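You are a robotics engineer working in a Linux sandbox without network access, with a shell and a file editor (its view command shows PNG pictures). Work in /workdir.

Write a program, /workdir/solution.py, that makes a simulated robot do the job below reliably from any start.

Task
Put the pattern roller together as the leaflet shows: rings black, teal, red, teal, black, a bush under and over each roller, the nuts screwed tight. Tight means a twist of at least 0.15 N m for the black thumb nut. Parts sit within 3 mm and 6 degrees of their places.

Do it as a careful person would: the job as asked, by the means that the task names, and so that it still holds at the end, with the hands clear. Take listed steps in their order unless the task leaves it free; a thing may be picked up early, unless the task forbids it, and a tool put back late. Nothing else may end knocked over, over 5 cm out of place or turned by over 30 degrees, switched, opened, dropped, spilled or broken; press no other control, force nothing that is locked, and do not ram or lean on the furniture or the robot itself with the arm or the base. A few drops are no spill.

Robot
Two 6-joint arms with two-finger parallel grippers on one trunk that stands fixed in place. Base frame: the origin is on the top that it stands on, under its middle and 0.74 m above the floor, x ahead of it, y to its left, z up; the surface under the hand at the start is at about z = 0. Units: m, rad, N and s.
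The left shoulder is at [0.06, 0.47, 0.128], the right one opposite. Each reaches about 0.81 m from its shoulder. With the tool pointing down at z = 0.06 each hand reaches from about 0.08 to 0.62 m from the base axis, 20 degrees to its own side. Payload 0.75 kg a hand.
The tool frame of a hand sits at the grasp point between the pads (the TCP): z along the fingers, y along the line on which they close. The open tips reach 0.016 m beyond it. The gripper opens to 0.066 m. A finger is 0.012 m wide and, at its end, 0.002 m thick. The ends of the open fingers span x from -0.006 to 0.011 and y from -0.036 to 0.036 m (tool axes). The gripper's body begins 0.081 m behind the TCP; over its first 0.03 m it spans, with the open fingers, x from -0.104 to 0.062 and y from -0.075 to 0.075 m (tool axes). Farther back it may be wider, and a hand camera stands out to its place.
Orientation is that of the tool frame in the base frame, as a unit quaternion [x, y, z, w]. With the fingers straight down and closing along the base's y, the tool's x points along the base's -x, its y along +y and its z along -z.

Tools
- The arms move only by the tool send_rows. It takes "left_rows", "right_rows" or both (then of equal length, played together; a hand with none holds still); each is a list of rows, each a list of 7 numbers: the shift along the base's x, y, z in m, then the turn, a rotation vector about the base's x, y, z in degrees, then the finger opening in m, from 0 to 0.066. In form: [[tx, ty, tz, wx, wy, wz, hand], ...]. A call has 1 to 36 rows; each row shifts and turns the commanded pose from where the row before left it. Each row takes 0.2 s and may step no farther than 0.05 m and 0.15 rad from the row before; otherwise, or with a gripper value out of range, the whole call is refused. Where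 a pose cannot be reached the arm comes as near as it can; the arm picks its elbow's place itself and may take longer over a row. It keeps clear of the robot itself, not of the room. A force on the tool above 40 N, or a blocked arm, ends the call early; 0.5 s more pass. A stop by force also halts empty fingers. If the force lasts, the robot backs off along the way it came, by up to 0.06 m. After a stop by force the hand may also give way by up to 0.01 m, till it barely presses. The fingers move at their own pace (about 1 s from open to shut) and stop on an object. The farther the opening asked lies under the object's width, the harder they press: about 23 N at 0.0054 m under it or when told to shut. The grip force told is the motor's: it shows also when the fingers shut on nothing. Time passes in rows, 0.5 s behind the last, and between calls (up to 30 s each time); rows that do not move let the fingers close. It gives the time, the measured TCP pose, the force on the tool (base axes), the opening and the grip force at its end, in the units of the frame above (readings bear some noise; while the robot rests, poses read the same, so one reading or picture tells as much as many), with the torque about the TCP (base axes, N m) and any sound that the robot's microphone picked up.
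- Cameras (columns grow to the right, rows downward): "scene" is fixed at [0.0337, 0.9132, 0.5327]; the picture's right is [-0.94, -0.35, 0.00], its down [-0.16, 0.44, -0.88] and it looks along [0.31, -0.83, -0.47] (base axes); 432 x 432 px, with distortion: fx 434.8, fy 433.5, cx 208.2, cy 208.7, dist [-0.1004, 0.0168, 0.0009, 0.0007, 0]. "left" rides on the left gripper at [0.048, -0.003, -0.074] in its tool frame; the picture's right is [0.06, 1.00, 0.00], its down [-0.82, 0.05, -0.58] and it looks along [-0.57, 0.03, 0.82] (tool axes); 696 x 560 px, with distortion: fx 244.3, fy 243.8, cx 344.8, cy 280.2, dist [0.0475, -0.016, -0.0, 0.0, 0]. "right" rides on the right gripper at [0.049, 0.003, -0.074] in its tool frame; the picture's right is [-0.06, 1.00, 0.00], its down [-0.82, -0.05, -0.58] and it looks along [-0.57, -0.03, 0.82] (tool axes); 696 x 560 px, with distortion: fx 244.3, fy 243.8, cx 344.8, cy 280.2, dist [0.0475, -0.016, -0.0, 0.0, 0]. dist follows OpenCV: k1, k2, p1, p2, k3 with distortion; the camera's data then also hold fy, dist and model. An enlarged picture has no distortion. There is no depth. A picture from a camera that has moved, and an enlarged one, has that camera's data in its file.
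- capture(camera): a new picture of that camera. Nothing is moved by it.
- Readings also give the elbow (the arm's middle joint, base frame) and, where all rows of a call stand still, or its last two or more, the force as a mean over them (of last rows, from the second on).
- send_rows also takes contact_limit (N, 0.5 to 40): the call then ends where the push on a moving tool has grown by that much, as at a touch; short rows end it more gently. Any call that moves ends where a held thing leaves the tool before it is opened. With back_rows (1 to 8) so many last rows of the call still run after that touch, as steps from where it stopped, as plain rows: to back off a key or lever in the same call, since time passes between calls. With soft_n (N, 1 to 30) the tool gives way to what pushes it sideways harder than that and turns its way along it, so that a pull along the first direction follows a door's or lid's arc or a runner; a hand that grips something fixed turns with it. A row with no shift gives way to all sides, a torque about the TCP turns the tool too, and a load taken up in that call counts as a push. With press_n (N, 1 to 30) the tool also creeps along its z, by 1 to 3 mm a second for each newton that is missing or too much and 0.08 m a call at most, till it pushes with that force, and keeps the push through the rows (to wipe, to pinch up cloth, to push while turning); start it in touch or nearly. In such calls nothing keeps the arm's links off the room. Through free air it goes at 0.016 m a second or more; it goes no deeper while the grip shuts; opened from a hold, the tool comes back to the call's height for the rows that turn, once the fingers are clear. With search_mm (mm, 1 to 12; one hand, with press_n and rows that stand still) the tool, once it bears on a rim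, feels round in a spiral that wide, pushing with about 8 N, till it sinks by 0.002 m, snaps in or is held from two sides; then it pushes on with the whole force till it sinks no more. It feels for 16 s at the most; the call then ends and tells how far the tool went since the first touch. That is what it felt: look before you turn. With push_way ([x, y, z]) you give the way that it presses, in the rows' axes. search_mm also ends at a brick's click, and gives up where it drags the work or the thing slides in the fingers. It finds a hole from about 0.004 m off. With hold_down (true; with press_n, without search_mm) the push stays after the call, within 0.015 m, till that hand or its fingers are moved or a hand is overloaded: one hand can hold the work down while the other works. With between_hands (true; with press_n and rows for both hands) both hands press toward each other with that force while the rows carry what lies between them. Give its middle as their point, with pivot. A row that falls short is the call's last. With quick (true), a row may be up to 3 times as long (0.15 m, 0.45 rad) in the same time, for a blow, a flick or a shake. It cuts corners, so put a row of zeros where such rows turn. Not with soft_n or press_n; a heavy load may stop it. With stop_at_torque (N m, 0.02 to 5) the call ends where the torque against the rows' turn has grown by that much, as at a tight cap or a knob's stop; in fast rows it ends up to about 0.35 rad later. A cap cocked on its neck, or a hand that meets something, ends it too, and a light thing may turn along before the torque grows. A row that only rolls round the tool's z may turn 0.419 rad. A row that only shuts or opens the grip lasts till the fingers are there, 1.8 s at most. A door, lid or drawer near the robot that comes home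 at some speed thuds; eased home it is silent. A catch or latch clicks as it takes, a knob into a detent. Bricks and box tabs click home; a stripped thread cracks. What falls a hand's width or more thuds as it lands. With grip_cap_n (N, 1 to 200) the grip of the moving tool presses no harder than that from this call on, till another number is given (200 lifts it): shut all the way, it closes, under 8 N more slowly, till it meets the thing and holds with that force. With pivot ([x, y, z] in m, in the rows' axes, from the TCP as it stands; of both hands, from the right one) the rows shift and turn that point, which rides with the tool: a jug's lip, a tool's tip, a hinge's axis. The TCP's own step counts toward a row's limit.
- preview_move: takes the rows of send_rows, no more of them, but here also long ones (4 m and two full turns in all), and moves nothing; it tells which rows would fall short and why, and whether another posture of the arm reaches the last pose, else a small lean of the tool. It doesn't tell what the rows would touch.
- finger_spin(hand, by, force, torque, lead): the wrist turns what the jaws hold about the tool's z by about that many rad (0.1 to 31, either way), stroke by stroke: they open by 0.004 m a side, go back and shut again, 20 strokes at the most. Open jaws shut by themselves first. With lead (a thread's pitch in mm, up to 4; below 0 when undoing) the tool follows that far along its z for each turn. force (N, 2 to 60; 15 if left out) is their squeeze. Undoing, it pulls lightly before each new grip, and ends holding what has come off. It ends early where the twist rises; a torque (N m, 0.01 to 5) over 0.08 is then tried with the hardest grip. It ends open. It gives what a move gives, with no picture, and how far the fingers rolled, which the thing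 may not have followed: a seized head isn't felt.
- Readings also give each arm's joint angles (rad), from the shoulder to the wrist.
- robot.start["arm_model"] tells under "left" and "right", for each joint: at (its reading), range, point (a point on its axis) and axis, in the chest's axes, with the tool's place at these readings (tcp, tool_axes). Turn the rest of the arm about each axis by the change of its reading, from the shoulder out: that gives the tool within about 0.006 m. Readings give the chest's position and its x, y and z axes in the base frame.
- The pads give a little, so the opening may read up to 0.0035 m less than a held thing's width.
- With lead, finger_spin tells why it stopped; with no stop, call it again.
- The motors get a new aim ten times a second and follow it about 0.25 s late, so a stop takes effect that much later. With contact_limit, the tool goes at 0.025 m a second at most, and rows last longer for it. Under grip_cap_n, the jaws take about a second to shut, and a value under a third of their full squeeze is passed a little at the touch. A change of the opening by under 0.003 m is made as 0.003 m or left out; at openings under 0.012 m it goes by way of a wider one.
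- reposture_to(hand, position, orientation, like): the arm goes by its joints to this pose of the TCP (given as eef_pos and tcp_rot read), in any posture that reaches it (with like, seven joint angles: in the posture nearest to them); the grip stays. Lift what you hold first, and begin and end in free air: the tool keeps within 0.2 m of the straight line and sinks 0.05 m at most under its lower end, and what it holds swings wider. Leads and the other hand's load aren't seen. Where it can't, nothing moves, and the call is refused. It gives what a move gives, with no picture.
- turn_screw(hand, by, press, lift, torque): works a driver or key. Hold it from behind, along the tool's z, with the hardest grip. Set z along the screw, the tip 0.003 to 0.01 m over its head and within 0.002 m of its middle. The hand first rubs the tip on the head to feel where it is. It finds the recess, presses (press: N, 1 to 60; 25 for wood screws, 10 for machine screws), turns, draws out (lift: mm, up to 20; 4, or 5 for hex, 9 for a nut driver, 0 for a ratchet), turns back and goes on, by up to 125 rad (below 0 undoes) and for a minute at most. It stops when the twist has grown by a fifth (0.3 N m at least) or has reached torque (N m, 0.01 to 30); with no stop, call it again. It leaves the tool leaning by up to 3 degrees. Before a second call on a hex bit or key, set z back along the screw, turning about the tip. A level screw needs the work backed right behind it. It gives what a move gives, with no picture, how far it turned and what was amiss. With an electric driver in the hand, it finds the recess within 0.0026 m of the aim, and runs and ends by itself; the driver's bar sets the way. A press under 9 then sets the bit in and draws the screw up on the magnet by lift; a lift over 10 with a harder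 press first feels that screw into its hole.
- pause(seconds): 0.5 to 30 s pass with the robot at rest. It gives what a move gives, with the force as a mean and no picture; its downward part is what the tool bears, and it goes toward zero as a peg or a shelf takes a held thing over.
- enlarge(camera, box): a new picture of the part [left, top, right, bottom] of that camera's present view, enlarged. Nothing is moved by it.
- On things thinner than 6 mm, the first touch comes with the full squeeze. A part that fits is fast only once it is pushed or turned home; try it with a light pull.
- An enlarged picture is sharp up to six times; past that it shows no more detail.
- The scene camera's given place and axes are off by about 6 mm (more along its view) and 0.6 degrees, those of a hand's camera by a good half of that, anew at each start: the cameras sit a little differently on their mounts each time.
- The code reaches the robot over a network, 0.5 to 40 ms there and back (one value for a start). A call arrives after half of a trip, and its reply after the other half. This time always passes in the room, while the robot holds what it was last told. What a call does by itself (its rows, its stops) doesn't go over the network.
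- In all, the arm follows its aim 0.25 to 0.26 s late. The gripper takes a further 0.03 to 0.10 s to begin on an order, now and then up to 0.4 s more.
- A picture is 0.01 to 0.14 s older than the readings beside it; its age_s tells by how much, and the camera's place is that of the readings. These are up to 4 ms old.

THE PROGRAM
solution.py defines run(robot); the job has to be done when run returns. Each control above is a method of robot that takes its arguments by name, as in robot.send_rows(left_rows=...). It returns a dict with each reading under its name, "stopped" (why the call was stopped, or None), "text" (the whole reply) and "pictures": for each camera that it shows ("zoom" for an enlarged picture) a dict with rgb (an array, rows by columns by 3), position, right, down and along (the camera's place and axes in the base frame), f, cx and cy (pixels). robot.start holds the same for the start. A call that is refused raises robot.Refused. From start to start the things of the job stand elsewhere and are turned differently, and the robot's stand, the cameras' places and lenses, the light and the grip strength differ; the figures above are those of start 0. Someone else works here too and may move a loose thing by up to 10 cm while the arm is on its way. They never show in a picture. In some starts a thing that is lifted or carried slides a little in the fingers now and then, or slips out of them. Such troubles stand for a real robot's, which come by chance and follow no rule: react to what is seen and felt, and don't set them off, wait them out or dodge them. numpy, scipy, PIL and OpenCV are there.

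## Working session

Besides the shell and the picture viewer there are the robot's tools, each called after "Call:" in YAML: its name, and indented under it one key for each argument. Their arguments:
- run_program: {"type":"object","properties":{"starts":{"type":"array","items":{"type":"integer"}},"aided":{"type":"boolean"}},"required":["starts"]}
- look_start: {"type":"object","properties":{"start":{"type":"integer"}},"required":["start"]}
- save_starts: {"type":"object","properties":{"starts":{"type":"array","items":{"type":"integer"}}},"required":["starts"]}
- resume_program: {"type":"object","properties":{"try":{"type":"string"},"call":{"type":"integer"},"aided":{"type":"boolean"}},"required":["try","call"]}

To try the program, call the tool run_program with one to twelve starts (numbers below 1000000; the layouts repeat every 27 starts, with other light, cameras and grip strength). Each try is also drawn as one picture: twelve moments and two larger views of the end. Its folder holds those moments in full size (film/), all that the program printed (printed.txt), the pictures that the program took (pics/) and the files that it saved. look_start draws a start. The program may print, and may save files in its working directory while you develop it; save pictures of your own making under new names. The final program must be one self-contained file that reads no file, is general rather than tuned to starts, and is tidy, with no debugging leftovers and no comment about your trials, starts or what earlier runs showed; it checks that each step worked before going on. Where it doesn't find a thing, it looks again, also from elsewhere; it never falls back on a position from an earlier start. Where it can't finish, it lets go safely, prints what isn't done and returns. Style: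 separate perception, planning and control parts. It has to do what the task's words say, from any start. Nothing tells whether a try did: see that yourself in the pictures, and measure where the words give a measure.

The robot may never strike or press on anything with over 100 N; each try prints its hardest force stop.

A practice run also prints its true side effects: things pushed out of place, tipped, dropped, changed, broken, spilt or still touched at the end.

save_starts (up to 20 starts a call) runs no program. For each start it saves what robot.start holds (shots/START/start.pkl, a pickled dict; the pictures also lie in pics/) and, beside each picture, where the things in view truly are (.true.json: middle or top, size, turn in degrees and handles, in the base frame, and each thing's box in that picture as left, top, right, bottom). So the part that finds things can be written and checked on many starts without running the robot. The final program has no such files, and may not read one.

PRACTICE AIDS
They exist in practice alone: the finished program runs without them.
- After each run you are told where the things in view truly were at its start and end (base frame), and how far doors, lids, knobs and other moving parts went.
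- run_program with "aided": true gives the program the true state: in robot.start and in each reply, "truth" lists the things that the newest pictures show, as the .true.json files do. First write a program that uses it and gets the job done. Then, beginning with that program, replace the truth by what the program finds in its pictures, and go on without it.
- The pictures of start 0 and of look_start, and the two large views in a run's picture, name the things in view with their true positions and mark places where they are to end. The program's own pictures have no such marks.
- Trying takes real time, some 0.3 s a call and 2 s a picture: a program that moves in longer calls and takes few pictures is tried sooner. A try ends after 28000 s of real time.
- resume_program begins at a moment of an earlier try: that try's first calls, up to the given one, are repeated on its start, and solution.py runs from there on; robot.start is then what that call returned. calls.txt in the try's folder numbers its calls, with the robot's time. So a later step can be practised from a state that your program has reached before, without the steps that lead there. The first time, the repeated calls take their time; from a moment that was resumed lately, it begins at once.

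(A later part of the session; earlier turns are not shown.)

```bash
cd /workdir; python3 - <<'E'
import json,pickle,glob
for s in range(27):
    d=pickle.load(open(f'shots/{s}/start.pkl','rb'))
    T={}
    for c in ['scene','left','right']:
        for t in json.load(open(f'shots/{s}/pics/000_{c}.true.json'))['things']:
            T[(t['name'],tuple(t['centre']))]=t
    print('== start',s,d['left_eef_pos'],d['right_eef_pos'],d['chest position'], d['pictures']['scene']['position'], len(T))
    for k,t in sorted(T.items()):
        extra={a:b for a,b in t.items() if a not in('name','centre','size','yaw','tilt','foot_top_z','box')}
        print('   ',t['name'],t['centre'],t['size'],t['yaw'],t['tilt'],t['foot_top_z'],extra or '')
E
```

```text
== start 0 [0.2895, 0.2052, 0.3185] [0.3002, -0.4699, 0.3241] [-0.0, 0.0, 0.128] [0.0337 0.9132 0.5327] 16
    black stripe ring [0.393, 0.232, 0.021] [0.054, 0.054, 0.013] 59.0 0 [0.014, 0.027] 
    black stripe ring [0.487, 0.304, 0.021] [0.054, 0.054, 0.013] -96.0 0 [0.014, 0.027] 
    black thumb nut [0.3, -0.157, 0.024] [0.024, 0.024, 0.02] 112.0 0 [0.014, 0.034] 
    black thumb nut [0.412, -0.254, 0.024] [0.024, 0.024, 0.02] 128.0 0 [0.014, 0.034] 
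    black thumb nut [0.489, -0.26, 0.024] [0.024, 0.024, 0.02] -22.0 0 [0.014, 0.034] 
    blue side plate [0.455, 0.04, 0.029] [0.146, 0.04, 0.005] -90.0 0 [0.026, 0.031] 
    foam feed roller [0.414, -0.148, 0.062] [0.048, 0.048, 0.096] -103.0 0 [0.014, 0.11] 
    red leaf ring [0.162, 0.222, 0.026] [0.054, 0.054, 0.036] -87.0 18 [0.0, 0.052] 
    roller cage [0.33, 0.04, 0.094] [0.146, 0.04, 0.148] -90.0 0 [0.02, 0.168] 
    roller handle [0.265, -0.277, 0.07] [0.146, 0.029, 0.115] -90.0 1 [0.011, 0.13] 
    teal dot ring [0.219, 0.292, 0.023] [0.054, 0.054, 0.017] 94.0 0 [0.014, 0.031] 
    teal dot ring [0.267, 0.365, 0.023] [0.054, 0.054, 0.017] -97.0 0 [0.014, 0.031] 
    white bush [0.355, 0.406, 0.019] [0.022, 0.022, 0.009] -112.0 0 [0.014, 0.023] 
    white bush [0.393, -0.004, 0.019] [0.022, 0.022, 0.009] 148.0 0 [0.014, 0.023] 
    white bush [0.42, 0.379, 0.019] [0.022, 0.022, 0.009] 115.0 0 [0.014, 0.023] 
    white bush [0.501, 0.457, 0.005] [0.022, 0.022, 0.009] -108.0 180 [0.0, 0.009] 
== start 1 [0.2992, 0.2932, 0.3479] [0.3002, -0.4698, 0.3237] [-0.0001, -0.0001, 0.1279] [-0.1373 -0.9358  1.0909] 16
    black stripe ring [0.205, 0.436, 0.021] [0.054, 0.054, 0.013] 54.0 0 [0.014, 0.027] 
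    black stripe ring [0.371, 0.193, 0.021] [0.054, 0.054, 0.013] -178.0 0 [0.014, 0.027] 
    black thumb nut [0.354, -0.377, 0.024] [0.024, 0.024, 0.02] -154.0 0 [0.014, 0.034] 
    black thumb nut [0.404, -0.303, 0.024] [0.024, 0.024, 0.02] -82.0 0 [0.014, 0.034] 
    black thumb nut [0.53, -0.36, 0.01] [0.024, 0.024, 0.02] 15.0 0 [0.0, 0.02] 
    blue side plate [0.455, 0.04, 0.029] [0.146, 0.04, 0.005] -90.0 0 [0.026, 0.031] 
    cork block [0.35, -0.49, 0.014] [0.075, 0.045, 0.028] 0.0 0 [0.0, 0.028] 
    foam feed roller [0.342, -0.091, 0.062] [0.048, 0.048, 0.096] 70.0 0 [0.014, 0.11] 
    red leaf ring [0.281, 0.172, 0.032] [0.054, 0.054, 0.036] 142.0 0 [0.014, 0.05] 
    roller handle [0.198, -0.188, 0.043] [0.146, 0.029, 0.115] -47.0 15 [-0.031, 0.117] 
    teal dot ring [0.177, 0.145, 0.02] [0.054, 0.054, 0.017] 35.0 26 [-0.004, 0.044] 
    teal dot ring [0.357, 0.27, 0.023] [0.054, 0.054, 0.017] -95.0 0 [0.014, 0.031] 
    white bush [0.33, 0.424, 0.019] [0.022, 0.022, 0.009] -29.0 0 [0.014, 0.023] 
    white bush [0.479, 0.224, 0.019] [0.022, 0.022, 0.009] -75.0 0 [0.014, 0.023] 
    white bush [0.483, 0.438, 0.019] [0.022, 0.022, 0.009] -59.0 0 [0.014, 0.023] 
    white bush [0.522, 0.311, 0.012] [0.022, 0.022, 0.009] 112.0 59 [-0.004, 0.027] 
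== start 2 [0.2638, 0.1202, 0.2993] [0.2706, -0.0999, 0.2963] [-0.0001, -0.0, 0.128] [0.065  0.2621 1.1413] 16
    black stripe ring [0.283, 0.448, 0.018] [0.054, 0.054, 0.013] -113.0 25 [-0.003, 0.039] 
    black stripe ring [0.38, 0.177, 0.021] [0.054, 0.054, 0.013] 161.0 0 [0.014, 0.027] 
    black thumb nut [0.209, -0.29, 0.024] [0.024, 0.024, 0.02] -119.0 0 [0.014, 0.034] 
    black thumb nut [0.318, -0.176, 0.024] [0.024, 0.024, 0.02] 2.0 0 [0.014, 0.034] 
    black thumb nut [0.452, -0.396, 0.024] [0.024, 0.024, 0.02] 47.0 0 [0.014, 0.034] 
    blue side plate [0.455, 0.04, 0.029] [0.146, 0.04, 0.005] -90.0 0 [0.026, 0.031] 
    foam feed roller [0.469, -0.128, 0.062] [0.048, 0.048, 0.096] -15.0 0 [0.014, 0.11] 
    red leaf ring [0.341, 0.338, 0.032] [0.054, 0.054, 0.036] -113.0 0 [0.014, 0.05] 
    roller cage [0.33, 0.04, 0.094] [0.146, 0.04, 0.148] -90.0 0 [0.02, 0.168] 
    roller handle [0.265, -0.277, 0.07] [0.146, 0.029, 0.115] -90.0 1 [0.011, 0.13] 
    teal dot ring [0.176, 0.328, 0.019] [0.054, 0.054, 0.017] -152.0 24 [-0.004, 0.042] 
    teal dot ring [0.227, 0.186, 0.023] [0.054, 0.054, 0.017] 163.0 0 [0.014, 0.031] 
    white bush [0.436, 0.283, 0.019] [0.022, 0.022, 0.009] 14.0 0 [0.014, 0.023] 
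    white bush [0.438, 0.326, 0.019] [0.022, 0.022, 0.009] -4.0 0 [0.014, 0.023] 
    white bush [0.448, -0.064, 0.019] [0.022, 0.022, 0.009] -67.0 0 [0.014, 0.023] 
    white bush [0.488, 0.43, 0.019] [0.022, 0.022, 0.009] -170.0 0 [0.014, 0.023] 
== start 3 [0.2755, 0.2228, 0.3089] [0.2837, -0.0477, 0.2696] [0.0001, -0.0001, 0.1278] [-0.2965 -0.5223  1.2176] 16
    black stripe ring [0.209, 0.418, 0.021] [0.054, 0.054, 0.013] 79.0 0 [0.014, 0.027] 
    black stripe ring [0.344, 0.17, 0.021] [0.054, 0.054, 0.013] -132.0 0 [0.014, 0.027] 
    black thumb nut [0.129, -0.147, 0.012] [0.024, 0.024, 0.02] -140.0 90 [-0.003, 0.026] 
    black thumb nut [0.196, -0.255, 0.024] [0.024, 0.024, 0.02] -68.0 0 [0.014, 0.034] 
    black thumb nut [0.475, -0.319, 0.024] [0.024, 0.024, 0.02] -79.0 0 [0.014, 0.034] 
    blue side plate [0.455, 0.04, 0.029] [0.146, 0.04, 0.005] -90.0 0 [0.026, 0.031] 
    foam feed roller [0.393, -0.066, 0.062] [0.048, 0.048, 0.096] 1.0 0 [0.014, 0.11] 
    red leaf ring [0.167, 0.258, 0.027] [0.054, 0.054, 0.036] -10.0 21 [-0.001, 0.054] 
    roller cage [0.33, 0.04, 0.094] [0.146, 0.04, 0.148] -90.0 0 [0.02, 0.168] 
    roller handle [0.265, -0.277, 0.07] [0.146, 0.029, 0.115] -90.0 1 [0.011, 0.13] 
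    teal dot ring [0.206, 0.159, 0.023] [0.054, 0.054, 0.017] 123.0 0 [0.014, 0.031] 
    teal dot ring [0.273, 0.266, 0.023] [0.054, 0.054, 0.017] 21.0 0 [0.014, 0.031] 
    white bush [0.414, 0.088, 0.019] [0.022, 0.022, 0.009] 17.0 0 [0.014, 0.023] 
    white bush [0.424, 0.284, 0.019] [0.022, 0.022, 0.009] -135.0 0 [0.014, 0.023] 
    white bush [0.468, 0.405, 0.019] [0.022, 0.022, 0.009] -41.0 0 [0.014, 0.023] 
    white bush [0.527, 0.353, 0.005] [0.022, 0.022, 0.009] -19.0 0 [0.0, 0.009] 
== start 4 [0.309, 0.1725, 0.2915] [0.2829, -0.05, 0.2693] [-0.0002, 0.0001, 0.1279] [-0.2617 -0.074   1.4399] 16
    black stripe ring [0.212, 0.411, 0.021] [0.054, 0.054, 0.013] 76.0 0 [0.014, 0.027] 
    black stripe ring [0.444, 0.196, 0.021] [0.054, 0.054, 0.013] -23.0 0 [0.014, 0.027] 
    black thumb nut [0.329, -0.208, 0.024] [0.024, 0.024, 0.02] -35.0 0 [0.014, 0.034] 
    black thumb nut [0.394, -0.426, 0.01] [0.024, 0.024, 0.02] -91.0 0 [0.0, 0.02] 
    black thumb nut [0.557, -0.378, 0.01] [0.024, 0.024, 0.02] -10.0 133 [-0.008, 0.027] 
    blue side plate [0.455, 0.04, 0.029] [0.146, 0.04, 0.005] -90.0 0 [0.026, 0.031] 
    foam feed roller [0.367, -0.137, 0.062] [0.048, 0.048, 0.096] -26.0 0 [0.014, 0.11] 
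    red leaf ring [0.317, 0.296, 0.032] [0.054, 0.054, 0.036] -161.0 0 [0.014, 0.05] 
    roller cage [0.33, 0.04, 0.094] [0.146, 0.04, 0.148] -90.0 0 [0.02, 0.168] 
    roller handle [0.265, -0.277, 0.07] [0.146, 0.029, 0.115] -90.0 1 [0.011, 0.13] 
    teal dot ring [0.195, 0.161, 0.023] [0.054, 0.054, 0.017] 13.0 0 [0.014, 0.031] 
    teal dot ring [0.197, 0.291, 0.023] [0.054, 0.054, 0.017] 104.0 0 [0.014, 0.031] 
    white bush [0.341, 0.181, 0.019] [0.022, 0.022, 0.009] 84.0 0 [0.014, 0.023] 
    white bush [0.358, 0.405, 0.019] [0.022, 0.022, 0.009] 2.0 0 [0.014, 0.023] 
    white bush [0.418, 0.266, 0.019] [0.022, 0.022, 0.009] 9.0 0 [0.014, 0.023] 
    white bush [0.451, 0.327, 0.019] [0.022, 0.022, 0.009] -147.0 0 [0.014, 0.023] 
== start 5 [0.3159, 0.2745, 0.2712] [0.278, -0.0723, 0.2692] [-0.0001, 0.0, 0.1278] [-0.1976  0.0393  1.4797] 16
    black stripe ring [0.335, 0.444, 0.019] [0.054, 0.054, 0.013] -122.0 29 [-0.005, 0.043] 
    black stripe ring [0.338, 0.19, 0.021] [0.054, 0.054, 0.013] -62.0 0 [0.014, 0.027] 
    black thumb nut [0.202, -0.154, 0.024] [0.024, 0.024, 0.02] 157.0 0 [0.014, 0.034] 
    black thumb nut [0.224, -0.264, 0.024] [0.024, 0.024, 0.02] -170.0 0 [0.014, 0.034] 
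    black thumb nut [0.498, -0.379, 0.024] [0.024, 0.024, 0.02] 9.0 0 [0.014, 0.034] 
    blue side plate [0.455, 0.04, 0.029] [0.146, 0.04, 0.005] -90.0 0 [0.026, 0.031] 
    foam feed roller [0.355, -0.179, 0.062] [0.048, 0.048, 0.096] 92.0 0 [0.014, 0.11] 
    red leaf ring [0.191, 0.356, 0.032] [0.054, 0.054, 0.036] -103.0 0 [0.014, 0.05] 
    roller board [0.35, 0.02, 0.027] [0.84, 0.33, 0.054] -90.0 0 [0.0, 0.054] 
    roller cage [0.33, 0.04, 0.094] [0.146, 0.04, 0.148] -90.0 0 [0.02, 0.168] 
    roller handle [0.265, -0.277, 0.07] [0.146, 0.029, 0.115] -90.0 1 [0.011, 0.13] 
    teal dot ring [0.207, 0.057, 0.023] [0.054, 0.054, 0.017] 142.0 0 [0.014, 0.031] 
    teal dot ring [0.209, 0.176, 0.023] [0.054, 0.054, 0.017] 116.0 0 [0.014, 0.031] 
    white bush [0.33, 0.37, 0.019] [0.022, 0.022, 0.009] 174.0 0 [0.014, 0.023] 
    white bush [0.421, 0.314, 0.019] [0.022, 0.022, 0.009] -34.0 0 [0.014, 0.023] 
    white bush [0.428, 0.197, 0.019] [0.022, 0.022, 0.009] 28.0 0 [0.014, 0.023] 
== start 6 [0.3004, 0.1871, 0.2713] [0.2848, -0.0418, 0.2688] [-0.0, 0.0, 0.1278] [-0.2713  0.7156  1.2284] 16
    black stripe ring [0.265, 0.435, 0.021] [0.054, 0.054, 0.013] 170.0 0 [0.014, 0.027] 
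    black stripe ring [0.479, 0.236, 0.021] [0.054, 0.054, 0.013] -106.0 0 [0.014, 0.027] 
    black thumb nut [0.169, -0.206, 0.01] [0.024, 0.024, 0.02] -29.0 0 [0.0, 0.02] 
    black thumb nut [0.42, -0.313, 0.024] [0.024, 0.024, 0.02] 69.0 0 [0.014, 0.034] 
    blue side plate [0.455, 0.04, 0.029] [0.146, 0.04, 0.005] -90.0 0 [0.026, 0.031] 
    foam feed roller [0.487, -0.161, 0.062] [0.048, 0.048, 0.096] 106.0 0 [0.014, 0.11] 
    red leaf ring [0.365, 0.34, 0.032] [0.054, 0.054, 0.036] -90.0 0 [0.014, 0.05] 
    roller board [0.35, 0.02, 0.027] [0.84, 0.33, 0.054] -90.0 0 [0.0, 0.054] 
    roller cage [0.33, 0.04, 0.094] [0.146, 0.04, 0.148] -90.0 0 [0.02, 0.168] 
    roller handle [0.265, -0.277, 0.07] [0.146, 0.029, 0.115] -90.0 1 [0.011, 0.13] 
    teal dot ring [0.171, 0.116, 0.018] [0.054, 0.054, 0.017] -66.0 21 [-0.003, 0.039] 
    teal dot ring [0.255, 0.301, 0.023] [0.054, 0.054, 0.017] -131.0 0 [0.014, 0.031] 
    white bush [0.334, 0.419, 0.019] [0.022, 0.022, 0.009] -131.0 0 [0.014, 0.023] 
    white bush [0.388, 0.054, 0.019] [0.022, 0.022, 0.009] -74.0 0 [0.014, 0.023] 
    white bush [0.39, 0.421, 0.019] [0.022, 0.022, 0.009] 165.0 0 [0.014, 0.023] 
    white bush [0.502, 0.374, 0.019] [0.022, 0.022, 0.009] -133.0 0 [0.014, 0.023] 
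== start 7 [0.2981, 0.1917, 0.2713] [0.2878, -0.0248, 0.2676] [-0.0001, -0.0, 0.128] [0.0727 0.8943 0.5407] 16
    black stripe ring [0.33, 0.429, 0.021] [0.054, 0.054, 0.013] 168.0 0 [0.014, 0.027] 
    black stripe ring [0.379, 0.162, 0.021] [0.054, 0.054, 0.013] -85.0 0 [0.014, 0.027] 
    black thumb nut [0.288, -0.153, 0.024] [0.024, 0.024, 0.02] -109.0 0 [0.014, 0.034] 
    black thumb nut [0.418, -0.359, 0.024] [0.024, 0.024, 0.02] 11.0 0 [0.014, 0.034] 
    black thumb nut [0.556, -0.278, 0.01] [0.024, 0.024, 0.02] 89.0 144 [-0.009, 0.028] 
    blue side plate [0.455, 0.04, 0.029] [0.146, 0.04, 0.005] -90.0 0 [0.026, 0.031] 
    foam feed roller [0.386, -0.162, 0.062] [0.048, 0.048, 0.096] -72.0 0 [0.014, 0.11] 
    red leaf ring [0.32, 0.334, 0.032] [0.054, 0.054, 0.036] 50.0 0 [0.014, 0.05] 
    roller cage [0.33, 0.04, 0.094] [0.146, 0.04, 0.148] -90.0 0 [0.02, 0.168] 
    roller handle [0.265, -0.277, 0.07] [0.146, 0.029, 0.115] -90.0 1 [0.011, 0.13] 
    teal dot ring [0.179, 0.176, 0.02] [0.054, 0.054, 0.017] -17.0 28 [-0.003, 0.043] 
    teal dot ring [0.224, 0.059, 0.023] [0.054, 0.054, 0.017] -16.0 0 [0.014, 0.031] 
    white bush [0.196, 0.403, 0.019] [0.022, 0.022, 0.009] -164.0 0 [0.014, 0.023] 
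    white bush [0.389, 0.366, 0.019] [0.022, 0.022, 0.009] -52.0 0 [0.014, 0.023] 
    white bush [0.402, 0.099, 0.019] [0.022, 0.022, 0.009] -90.0 0 [0.014, 0.023] 
    white bush [0.454, 0.452, 0.011] [0.022, 0.022, 0.009] -179.0 90 [0.0, 0.022] 
== start 8 [0.3072, 0.1755, 0.271] [0.2855, -0.0365, 0.2691] [-0.0001, -0.0001, 0.128] [-0.3164 -0.5669  1.2296] 16
    black stripe ring [0.215, 0.366, 0.021] [0.054, 0.054, 0.013] 135.0 0 [0.014, 0.027] 
    black stripe ring [0.406, 0.158, 0.021] [0.054, 0.054, 0.013] 53.0 0 [0.014, 0.027] 
    black thumb nut [0.3, -0.403, 0.024] [0.024, 0.024, 0.02] 174.0 0 [0.014, 0.034] 
    black thumb nut [0.366, -0.334, 0.024] [0.024, 0.024, 0.02] 126.0 0 [0.014, 0.034] 
    black thumb nut [0.521, -0.327, 0.024] [0.024, 0.024, 0.02] 170.0 0 [0.014, 0.034] 
    blue side plate [0.469, 0.026, 0.029] [0.146, 0.04, 0.005] -90.0 0 [0.026, 0.031] 
    foam feed roller [0.488, -0.209, 0.062] [0.048, 0.048, 0.096] 117.0 0 [0.014, 0.11] 
    red leaf ring [0.247, 0.046, 0.032] [0.054, 0.054, 0.036] 62.0 0 [0.014, 0.05] 
    roller cage [0.344, 0.026, 0.094] [0.146, 0.04, 0.148] -90.0 0 [0.02, 0.168] 
    roller handle [0.181, -0.093, 0.036] [0.146, 0.029, 0.115] 86.0 21 [-0.044, 0.116] 
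    teal dot ring [0.2, 0.218, 0.023] [0.054, 0.054, 0.017] -173.0 0 [0.014, 0.031] 
    teal dot ring [0.312, 0.249, 0.023] [0.054, 0.054, 0.017] 89.0 0 [0.014, 0.031] 
    white bush [0.373, 0.41, 0.019] [0.022, 0.022, 0.009] -42.0 0 [0.014, 0.023] 
    white bush [0.415, 0.272, 0.019] [0.022, 0.022, 0.009] -5.0 0 [0.014, 0.023] 
    white bush [0.423, -0.014, 0.019] [0.022, 0.022, 0.009] -175.0 0 [0.014, 0.023] 
    white bush [0.47, 0.396, 0.019] [0.022, 0.022, 0.009] 147.0 0 [0.014, 0.023] 
== start 9 [0.3025, 0.2897, 0.3344] [0.3003, -0.4698, 0.3244] [0.0001, 0.0001, 0.128] [-0.0986 -0.2742  1.4697] 16
    black stripe ring [0.365, 0.24, 0.021] [0.054, 0.054, 0.013] -90.0 0 [0.014, 0.027] 
    black stripe ring [0.529, 0.419, 0.016] [0.054, 0.054, 0.013] 12.0 21 [-0.002, 0.033] 
    black thumb nut [0.24, -0.085, 0.024] [0.024, 0.024, 0.02] -98.0 0 [0.014, 0.034] 
    black thumb nut [0.309, -0.287, 0.024] [0.024, 0.024, 0.02] -147.0 0 [0.014, 0.034] 
    black thumb nut [0.454, -0.326, 0.024] [0.024, 0.024, 0.02] -87.0 0 [0.014, 0.034] 
    blue side plate [0.455, 0.04, 0.029] [0.146, 0.04, 0.005] -90.0 0 [0.026, 0.031] 
    cork block [0.35, -0.49, 0.014] [0.075, 0.045, 0.028] 0.0 0 [0.0, 0.028] 
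    foam feed roller [0.321, -0.141, 0.062] [0.048, 0.048, 0.096] 9.0 0 [0.014, 0.11] 
    red leaf ring [0.198, 0.356, 0.032] [0.054, 0.054, 0.036] -140.0 0 [0.014, 0.05] 
    roller handle [0.213, -0.211, 0.027] [0.146, 0.029, 0.115] 37.0 77 [-0.002, 0.057] 
    teal dot ring [0.165, 0.235, 0.017] [0.054, 0.054, 0.017] 156.0 18 [-0.002, 0.036] 
    teal dot ring [0.18, 0.037, 0.021] [0.054, 0.054, 0.017] 180.0 30 [0.0, 0.042] 
    white bush [0.282, 0.436, 0.019] [0.022, 0.022, 0.009] -151.0 0 [0.014, 0.023] 
    white bush [0.303, 0.374, 0.019] [0.022, 0.022, 0.009] -131.0 0 [0.014, 0.023] 
    white bush [0.394, 0.475, 0.005] [0.022, 0.022, 0.009] -49.0 180 [0.0, 0.009] 
    white bush [0.414, 0.128, 0.019] [0.022, 0.022, 0.009] -107.0 0 [0.014, 0.023] 
== start 10 [0.3322, 0.2547, 0.271] [0.2774, -0.0752, 0.2699] [0.0, 0.0001, 0.128] [-0.2349  0.1254  1.4143] 16
    black stripe ring [0.272, 0.438, 0.021] [0.054, 0.054, 0.013] 139.0 0 [0.014, 0.027] 
< truncated lines 173-288 >
..., 0.022, 0.009] -40.0 0 [0.014, 0.023] 
    white bush [0.424, 0.391, 0.019] [0.022, 0.022, 0.009] 139.0 0 [0.014, 0.023] 
== start 17 [0.2947, 0.1957, 0.2706] [0.2797, -0.068, 0.2694] [-0.0, -0.0002, 0.1282] [-0.3496 -0.5769  1.2206] 16
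    black stripe ring [0.188, 0.376, 0.021] [0.054, 0.054, 0.013] 168.0 0 [0.014, 0.027] 
    black stripe ring [0.365, 0.24, 0.021] [0.054, 0.054, 0.013] -90.0 0 [0.014, 0.027] 
    black thumb nut [0.131, -0.011, 0.012] [0.024, 0.024, 0.02] -100.0 90 [-0.003, 0.026] 
    black thumb nut [0.414, -0.298, 0.024] [0.024, 0.024, 0.02] 7.0 0 [0.014, 0.034] 
    black thumb nut [0.507, -0.391, 0.024] [0.024, 0.024, 0.02] -88.0 0 [0.014, 0.034] 
    blue side plate [0.455, 0.04, 0.029] [0.146, 0.04, 0.005] -90.0 0 [0.026, 0.031] 
    foam feed roller [0.381, -0.082, 0.062] [0.048, 0.048, 0.096] -83.0 0 [0.014, 0.11] 
    red leaf ring [0.19, 0.28, 0.032] [0.054, 0.054, 0.036] -114.0 0 [0.014, 0.05] 
    roller board [0.35, 0.02, 0.027] [0.84, 0.33, 0.054] -90.0 0 [0.0, 0.054] 
    roller cage [0.33, 0.04, 0.094] [0.146, 0.04, 0.148] -90.0 0 [0.02, 0.168] 
    roller handle [0.227, -0.109, 0.043] [0.146, 0.029, 0.115] 34.0 15 [-0.031, 0.117] 
    teal dot ring [0.246, 0.119, 0.023] [0.054, 0.054, 0.017] -104.0 0 [0.014, 0.031] 
    teal dot ring [0.283, 0.238, 0.023] [0.054, 0.054, 0.017] -80.0 0 [0.014, 0.031] 
    white bush [0.368, 0.371, 0.019] [0.022, 0.022, 0.009] -58.0 0 [0.014, 0.023] 
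    white bush [0.421, 0.162, 0.019] [0.022, 0.022, 0.009] 52.0 0 [0.014, 0.023] 
    white bush [0.442, 0.453, 0.005] [0.022, 0.022, 0.009] -5.0 0 [0.0, 0.009] 
== start 18 [0.2948, 0.1964, 0.316] [0.2827, -0.0513, 0.2692] [-0.0002, -0.0, 0.1282] [-0.3354 -0.7918  0.9071] 16
    black stripe ring [0.417, 0.344, 0.021] [0.054, 0.054, 0.013] 103.0 0 [0.014, 0.027] 
    black stripe ring [0.443, 0.23, 0.021] [0.054, 0.054, 0.013] 7.0 0 [0.014, 0.027] 
    black thumb nut [0.222, -0.099, 0.024] [0.024, 0.024, 0.02] -81.0 0 [0.014, 0.034] 
    black thumb nut [0.395, -0.208, 0.024] [0.024, 0.024, 0.02] -53.0 0 [0.014, 0.034] 
    black thumb nut [0.495, -0.298, 0.024] [0.024, 0.024, 0.02] -22.0 0 [0.014, 0.034] 
    blue side plate [0.455, 0.04, 0.029] [0.146, 0.04, 0.005] -90.0 0 [0.026, 0.031] 
    foam feed roller [0.328, -0.18, 0.062] [0.048, 0.048, 0.096] -159.0 0 [0.014, 0.11] 
    red leaf ring [0.277, 0.264, 0.032] [0.054, 0.054, 0.036] 80.0 0 [0.014, 0.05] 
    roller cage [0.33, 0.04, 0.094] [0.146, 0.04, 0.148] -90.0 0 [0.02, 0.168] 
    roller handle [0.215, 0.007, 0.043] [0.146, 0.029, 0.115] 7.0 15 [-0.031, 0.117] 
    teal dot ring [0.181, 0.201, 0.021] [0.054, 0.054, 0.017] 146.0 31 [-0.005, 0.048] 
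    teal dot ring [0.277, 0.168, 0.023] [0.054, 0.054, 0.017] -104.0 0 [0.014, 0.031] 
    white bush [0.196, 0.366, 0.019] [0.022, 0.022, 0.009] -133.0 0 [0.014, 0.023] 
    white bush [0.376, 0.169, 0.019] [0.022, 0.022, 0.009] -34.0 0 [0.014, 0.023] 
    white bush [0.377, 0.453, 0.005] [0.022, 0.022, 0.009] -71.0 0 [0.0, 0.009] 
    white bush [0.538, 0.318, 0.005] [0.022, 0.022, 0.009] 18.0 180 [0.0, 0.009] 
== start 19 [0.3766, 0.3721, 0.2708] [0.3001, -0.4704, 0.3246] [-0.0001, 0.0, 0.1282] [-0.3631 -0.8505  1.003 ] 16
    black stripe ring [0.205, 0.426, 0.021] [0.054, 0.054, 0.013] -79.0 0 [0.014, 0.027] 
    black stripe ring [0.347, 0.195, 0.021] [0.054, 0.054, 0.013] -144.0 0 [0.014, 0.027] 
    black thumb nut [0.197, -0.273, 0.024] [0.024, 0.024, 0.02] -36.0 0 [0.014, 0.034] 
    black thumb nut [0.427, -0.433, 0.01] [0.024, 0.024, 0.02] -82.0 0 [0.0, 0.02] 
    black thumb nut [0.499, -0.316, 0.024] [0.024, 0.024, 0.02] -110.0 0 [0.014, 0.034] 
    blue side plate [0.455, 0.04, 0.029] [0.146, 0.04, 0.005] -90.0 0 [0.026, 0.031] 
    cork block [0.35, -0.49, 0.014] [0.075, 0.045, 0.028] 0.0 0 [0.0, 0.028] 
    foam feed roller [0.363, -0.114, 0.062] [0.048, 0.048, 0.096] -129.0 0 [0.014, 0.11] 
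    red leaf ring [0.166, 0.314, 0.026] [0.054, 0.054, 0.036] 143.0 20 [-0.004, 0.056] 
    roller handle [0.177, -0.174, 0.043] [0.146, 0.029, 0.115] -81.0 15 [-0.031, 0.117] 
    teal dot ring [0.215, 0.198, 0.023] [0.054, 0.054, 0.017] 20.0 0 [0.014, 0.031] 
    teal dot ring [0.265, 0.295, 0.023] [0.054, 0.054, 0.017] -90.0 0 [0.014, 0.031] 
    white bush [0.364, 0.388, 0.019] [0.022, 0.022, 0.009] 12.0 0 [0.014, 0.023] 
    white bush [0.483, 0.345, 0.019] [0.022, 0.022, 0.009] -90.0 0 [0.014, 0.023] 
    white bush [0.485, 0.386, 0.019] [0.022, 0.022, 0.009] -81.0 0 [0.014, 0.023] 
    white bush [0.492, 0.189, 0.019] [0.022, 0.022, 0.009] 167.0 0 [0.014, 0.023] 
== start 20 [0.3008, 0.1865, 0.2706] [0.2757, -0.0819, 0.27] [-0.0001, 0.0, 0.1279] [-0.5439  0.8306  0.894 ] 16
    black stripe ring [0.29, 0.384, 0.021] [0.054, 0.054, 0.013] 83.0 0 [0.014, 0.027] 
    black stripe ring [0.353, 0.225, 0.021] [0.054, 0.054, 0.013] 118.0 0 [0.014, 0.027] 
    black thumb nut [0.211, -0.225, 0.024] [0.024, 0.024, 0.02] 57.0 0 [0.014, 0.034] 
    black thumb nut [0.273, -0.031, 0.024] [0.024, 0.024, 0.02] -1.0 0 [0.014, 0.034] 
    black thumb nut [0.474, -0.351, 0.024] [0.024, 0.024, 0.02] 111.0 0 [0.014, 0.034] 
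    blue side plate [0.455, 0.04, 0.029] [0.146, 0.04, 0.005] -90.0 0 [0.026, 0.031] 
    foam feed roller [0.382, -0.118, 0.062] [0.048, 0.048, 0.096] -44.0 0 [0.014, 0.11] 
    red leaf ring [0.365, 0.34, 0.032] [0.054, 0.054, 0.036] -90.0 0 [0.014, 0.05] 
    roller cage [0.33, 0.04, 0.094] [0.146, 0.04, 0.148] -90.0 0 [0.02, 0.168] 
    roller handle [0.265, -0.277, 0.07] [0.146, 0.029, 0.115] -90.0 1 [0.011, 0.13] 
    teal dot ring [0.179, 0.28, 0.021] [0.054, 0.054, 0.017] -49.0 28 [-0.005, 0.046] 
    teal dot ring [0.245, 0.089, 0.023] [0.054, 0.054, 0.017] 79.0 0 [0.014, 0.031] 
    white bush [0.314, 0.447, 0.012] [0.022, 0.022, 0.009] 171.0 57 [-0.002, 0.025] 
    white bush [0.397, -0.027, 0.019] [0.022, 0.022, 0.009] -61.0 0 [0.014, 0.023] 
    white bush [0.483, 0.411, 0.019] [0.022, 0.022, 0.009] -21.0 0 [0.014, 0.023] 
    white bush [0.542, 0.276, 0.005] [0.022, 0.022, 0.009] 42.0 180 [0.0, 0.009] 
== start 21 [0.3331, 0.2538, 0.2715] [0.2843, -0.0418, 0.2688] [-0.0001, 0.0, 0.1282] [0.1273 0.8887 0.5105] 16
    black stripe ring [0.402, 0.197, 0.021] [0.054, 0.054, 0.013] -10.0 0 [0.014, 0.027] 
    black stripe ring [0.441, 0.41, 0.021] [0.054, 0.054, 0.013] -179.0 0 [0.014, 0.027] 
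    black thumb nut [0.325, -0.251, 0.024] [0.024, 0.024, 0.02] 12.0 0 [0.014, 0.034] 
    black thumb nut [0.35, -0.205, 0.024] [0.024, 0.024, 0.02] -163.0 0 [0.014, 0.034] 
    blue side plate [0.455, 0.04, 0.029] [0.146, 0.04, 0.005] -90.0 0 [0.026, 0.031] 
    foam feed roller [0.482, -0.168, 0.062] [0.048, 0.048, 0.096] 121.0 0 [0.014, 0.11] 
    red leaf ring [0.277, 0.215, 0.032] [0.054, 0.054, 0.036] 11.0 0 [0.014, 0.05] 
    roller board [0.35, 0.02, 0.027] [0.84, 0.33, 0.054] -90.0 0 [0.0, 0.054] 
    roller cage [0.33, 0.04, 0.094] [0.146, 0.04, 0.148] -90.0 0 [0.02, 0.168] 
    roller handle [0.265, -0.277, 0.07] [0.146, 0.029, 0.115] -90.0 1 [0.011, 0.13] 
    teal dot ring [0.181, 0.353, 0.021] [0.054, 0.054, 0.017] -40.0 31 [-0.005, 0.048] 
    teal dot ring [0.233, 0.069, 0.023] [0.054, 0.054, 0.017] -141.0 0 [0.014, 0.031] 
    white bush [0.293, 0.435, 0.019] [0.022, 0.022, 0.009] -158.0 0 [0.014, 0.023] 
    white bush [0.396, 0.047, 0.019] [0.022, 0.022, 0.009] -25.0 0 [0.014, 0.023] 
    white bush [0.403, 0.313, 0.019] [0.022, 0.022, 0.009] -23.0 0 [0.014, 0.023] 
    white bush [0.512, 0.367, 0.019] [0.022, 0.022, 0.009] 160.0 0 [0.014, 0.023] 
== start 22 [0.3089, 0.1721, 0.271] [0.2798, -0.0674, 0.2693] [0.0001, 0.0, 0.1281] [-2.8500e-02  5.0000e-04  1.0897e+00] 16
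    black stripe ring [0.205, 0.407, 0.021] [0.054, 0.054, 0.013] 94.0 0 [0.014, 0.027] 
    black stripe ring [0.339, 0.168, 0.021] [0.054, 0.054, 0.013] 0.0 0 [0.014, 0.027] 
    black thumb nut [0.151, -0.116, 0.01] [0.024, 0.024, 0.02] 0.0 145 [-0.008, 0.027] 
    black thumb nut [0.22, -0.088, 0.024] [0.024, 0.024, 0.02] 24.0 0 [0.014, 0.034] 
    black thumb nut [0.51, -0.285, 0.024] [0.024, 0.024, 0.02] 108.0 0 [0.014, 0.034] 
    blue side plate [0.455, 0.04, 0.029] [0.146, 0.04, 0.005] -90.0 0 [0.026, 0.031] 
    foam feed roller [0.32, -0.153, 0.062] [0.048, 0.048, 0.096] -20.0 0 [0.014, 0.11] 
    red leaf ring [0.365, 0.34, 0.032] [0.054, 0.054, 0.036] -90.0 0 [0.014, 0.05] 
    roller cage [0.33, 0.04, 0.094] [0.146, 0.04, 0.148] -90.0 0 [0.02, 0.168] 
    roller handle [0.187, -0.225, 0.043] [0.146, 0.029, 0.115] 7.0 15 [-0.031, 0.117] 
    teal dot ring [0.25, 0.134, 0.023] [0.054, 0.054, 0.017] -24.0 0 [0.014, 0.031] 
    teal dot ring [0.266, 0.321, 0.023] [0.054, 0.054, 0.017] 0.0 0 [0.014, 0.031] 
    white bush [0.431, 0.341, 0.019] [0.022, 0.022, 0.009] -116.0 0 [0.014, 0.023] 
    white bush [0.438, 0.259, 0.019] [0.022, 0.022, 0.009] -170.0 0 [0.014, 0.023] 
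    white bush [0.508, 0.02, 0.019] [0.022, 0.022, 0.009] -99.0 0 [0.014, 0.023] 
    white bush [0.514, 0.409, 0.019] [0.022, 0.022, 0.009] 149.0 0 [0.014, 0.023] 
== start 23 [0.3182, 0.2723, 0.2921] [0.2819, -0.0551, 0.2693] [-0.0002, -0.0, 0.1281] [-0.201  -0.626   1.2909] 16
    black stripe ring [0.381, 0.196, 0.021] [0.054, 0.054, 0.013] 49.0 0 [0.014, 0.027] 
    black stripe ring [0.396, 0.3, 0.021] [0.054, 0.054, 0.013] 86.0 0 [0.014, 0.027] 
    black thumb nut [0.337, -0.449, 0.012] [0.024, 0.024, 0.02] 80.0 90 [-0.003, 0.026] 
    black thumb nut [0.368, -0.241, 0.024] [0.024, 0.024, 0.02] 89.0 0 [0.014, 0.034] 
    black thumb nut [0.431, -0.378, 0.024] [0.024, 0.024, 0.02] 151.0 0 [0.014, 0.034] 
    blue side plate [0.455, 0.04, 0.029] [0.146, 0.04, 0.005] -90.0 0 [0.026, 0.031] 
    foam feed roller [0.336, -0.165, 0.062] [0.048, 0.048, 0.096] 179.0 0 [0.014, 0.11] 
    red leaf ring [0.187, 0.233, 0.032] [0.054, 0.054, 0.036] 41.0 0 [0.014, 0.05] 
    roller cage [0.33, 0.04, 0.094] [0.146, 0.04, 0.148] -90.0 0 [0.02, 0.168] 
    roller handle [0.265, -0.277, 0.07] [0.146, 0.029, 0.115] -90.0 1 [0.011, 0.13] 
    teal dot ring [0.252, 0.074, 0.023] [0.054, 0.054, 0.017] -90.0 0 [0.014, 0.031] 
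    teal dot ring [0.265, 0.21, 0.023] [0.054, 0.054, 0.017] -90.0 0 [0.014, 0.031] 
    white bush [0.329, 0.378, 0.019] [0.022, 0.022, 0.009] 88.0 0 [0.014, 0.023] 
    white bush [0.396, 0.401, 0.019] [0.022, 0.022, 0.009] 48.0 0 [0.014, 0.023] 
    white bush [0.399, 0.051, 0.019] [0.022, 0.022, 0.009] 84.0 0 [0.014, 0.023] 
    white bush [0.494, 0.425, 0.019] [0.022, 0.022, 0.009] -133.0 0 [0.014, 0.023] 
== start 24 [0.3121, 0.1681, 0.305] [0.2826, -0.0536, 0.2695] [0.0001, -0.0001, 0.1281] [-0.1672 -0.6205  1.2893] 16
    black stripe ring [0.249, 0.376, 0.021] [0.054, 0.054, 0.013] 95.0 0 [0.014, 0.027] 
    black stripe ring [0.461, 0.234, 0.021] [0.054, 0.054, 0.013] 36.0 0 [0.014, 0.027] 
    black thumb nut [0.167, -0.171, 0.01] [0.024, 0.024, 0.02] -17.0 0 [0.0, 0.02] 
    black thumb nut [0.224, -0.113, 0.024] [0.024, 0.024, 0.02] 17.0 0 [0.014, 0.034] 
    black thumb nut [0.506, -0.398, 0.024] [0.024, 0.024, 0.02] -173.0 0 [0.014, 0.034] 
    blue side plate [0.455, 0.04, 0.029] [0.146, 0.04, 0.005] -90.0 0 [0.026, 0.031] 
    foam feed roller [0.343, -0.099, 0.062] [0.048, 0.048, 0.096] -146.0 0 [0.014, 0.11] 
    red leaf ring [0.163, 0.065, 0.026] [0.054, 0.054, 0.036] -111.0 18 [-0.003, 0.054] 
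    roller cage [0.33, 0.04, 0.094] [0.146, 0.04, 0.148] -90.0 0 [0.02, 0.168] 
    roller handle [0.265, -0.277, 0.07] [0.146, 0.029, 0.115] -90.0 1 [0.011, 0.13] 
    teal dot ring [0.203, 0.285, 0.023] [0.054, 0.054, 0.017] -77.0 0 [0.014, 0.031] 
    teal dot ring [0.252, 0.172, 0.023] [0.054, 0.054, 0.017] 152.0 0 [0.014, 0.031] 
    white bush [0.251, 0.452, 0.011] [0.022, 0.022, 0.009] -1.0 90 [-0.004, 0.026] 
    white bush [0.446, 0.323, 0.019] [0.022, 0.022, 0.009] 124.0 0 [0.014, 0.023] 
    white bush [0.475, -0.084, 0.019] [0.022, 0.022, 0.009] 21.0 0 [0.014, 0.023] 
    white bush [0.494, 0.358, 0.019] [0.022, 0.022, 0.009] 104.0 0 [0.014, 0.023] 
== start 25 [0.3228, 0.2666, 0.2712] [0.2907, -0.019, 0.2687] [0.0, -0.0, 0.1279] [0.1521 0.9159 0.4972] 16
    black stripe ring [0.357, 0.212, 0.021] [0.054, 0.054, 0.013] 53.0 0 [0.014, 0.027] 
    black stripe ring [0.42, 0.411, 0.021] [0.054, 0.054, 0.013] 2.0 0 [0.014, 0.027] 
    black thumb nut [0.149, -0.276, 0.01] [0.024, 0.024, 0.02] 41.0 145 [-0.008, 0.027] 
    black thumb nut [0.338, -0.244, 0.024] [0.024, 0.024, 0.02] 28.0 0 [0.014, 0.034] 
    black thumb nut [0.463, -0.24, 0.024] [0.024, 0.024, 0.02] 32.0 0 [0.014, 0.034] 
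    blue side plate [0.455, 0.04, 0.029] [0.146, 0.04, 0.005] -90.0 0 [0.026, 0.031] 
    foam feed roller [0.49, -0.09, 0.062] [0.048, 0.048, 0.096] 90.0 0 [0.014, 0.11] 
    red leaf ring [0.365, 0.34, 0.032] [0.054, 0.054, 0.036] -90.0 0 [0.014, 0.05] 
    roller cage [0.33, 0.04, 0.094] [0.146, 0.04, 0.148] -90.0 0 [0.02, 0.168] 
    roller handle [0.203, -0.219, 0.063] [0.146, 0.029, 0.115] 3.0 4 [0.0, 0.126] 
    teal dot ring [0.214, 0.106, 0.023] [0.054, 0.054, 0.017] -21.0 0 [0.014, 0.031] 
    teal dot ring [0.255, 0.29, 0.023] [0.054, 0.054, 0.017] 94.0 0 [0.014, 0.031] 
    white bush [0.22, 0.411, 0.019] [0.022, 0.022, 0.009] 12.0 0 [0.014, 0.023] 
    white bush [0.435, 0.322, 0.019] [0.022, 0.022, 0.009] 54.0 0 [0.014, 0.023] 
    white bush [0.5, 0.032, 0.019] [0.022, 0.022, 0.009] -13.0 0 [0.014, 0.023] 
    white bush [0.527, 0.325, 0.005] [0.022, 0.022, 0.009] 112.0 0 [0.0, 0.009] 
== start 26 [0.2771, 0.2211, 0.2998] [0.2866, -0.0317, 0.2692] [-0.0001, -0.0001, 0.1281] [-0.3186 -0.4874  1.2334] 16
    black stripe ring [0.181, 0.386, 0.019] [0.054, 0.054, 0.013] -120.0 29 [-0.005, 0.043] 
    black stripe ring [0.341, 0.216, 0.021] [0.054, 0.054, 0.013] -14.0 0 [0.014, 0.027] 
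    black thumb nut [0.214, -0.244, 0.024] [0.024, 0.024, 0.02] -104.0 0 [0.014, 0.034] 
    black thumb nut [0.407, -0.358, 0.024] [0.024, 0.024, 0.02] -32.0 0 [0.014, 0.034] 
    black thumb nut [0.472, -0.311, 0.024] [0.024, 0.024, 0.02] -109.0 0 [0.014, 0.034] 
    blue side plate [0.455, 0.04, 0.029] [0.146, 0.04, 0.005] -90.0 0 [0.026, 0.031] 
    foam feed roller [0.434, -0.106, 0.062] [0.048, 0.048, 0.096] -91.0 0 [0.014, 0.11] 
    red leaf ring [0.172, 0.083, 0.028] [0.054, 0.054, 0.036] 127.0 25 [-0.005, 0.06] 
    roller cage [0.33, 0.04, 0.094] [0.146, 0.04, 0.148] -90.0 0 [0.02, 0.168] 
    roller handle [0.265, -0.277, 0.07] [0.146, 0.029, 0.115] -90.0 1 [0.011, 0.13] 
    teal dot ring [0.201, 0.301, 0.023] [0.054, 0.054, 0.017] 2.0 0 [0.014, 0.031] 
    teal dot ring [0.215, 0.219, 0.023] [0.054, 0.054, 0.017] -66.0 0 [0.014, 0.031] 
    white bush [0.306, 0.463, 0.005] [0.022, 0.022, 0.009] -54.0 180 [0.0, 0.009] 
    white bush [0.402, 0.152, 0.019] [0.022, 0.022, 0.009] -43.0 0 [0.014, 0.023] 
    white bush [0.484, 0.433, 0.019] [0.022, 0.022, 0.009] 103.0 0 [0.014, 0.023] 
    white bush [0.513, 0.339, 0.019] [0.022, 0.022, 0.009] -149.0 0 [0.014, 0.023] 
```

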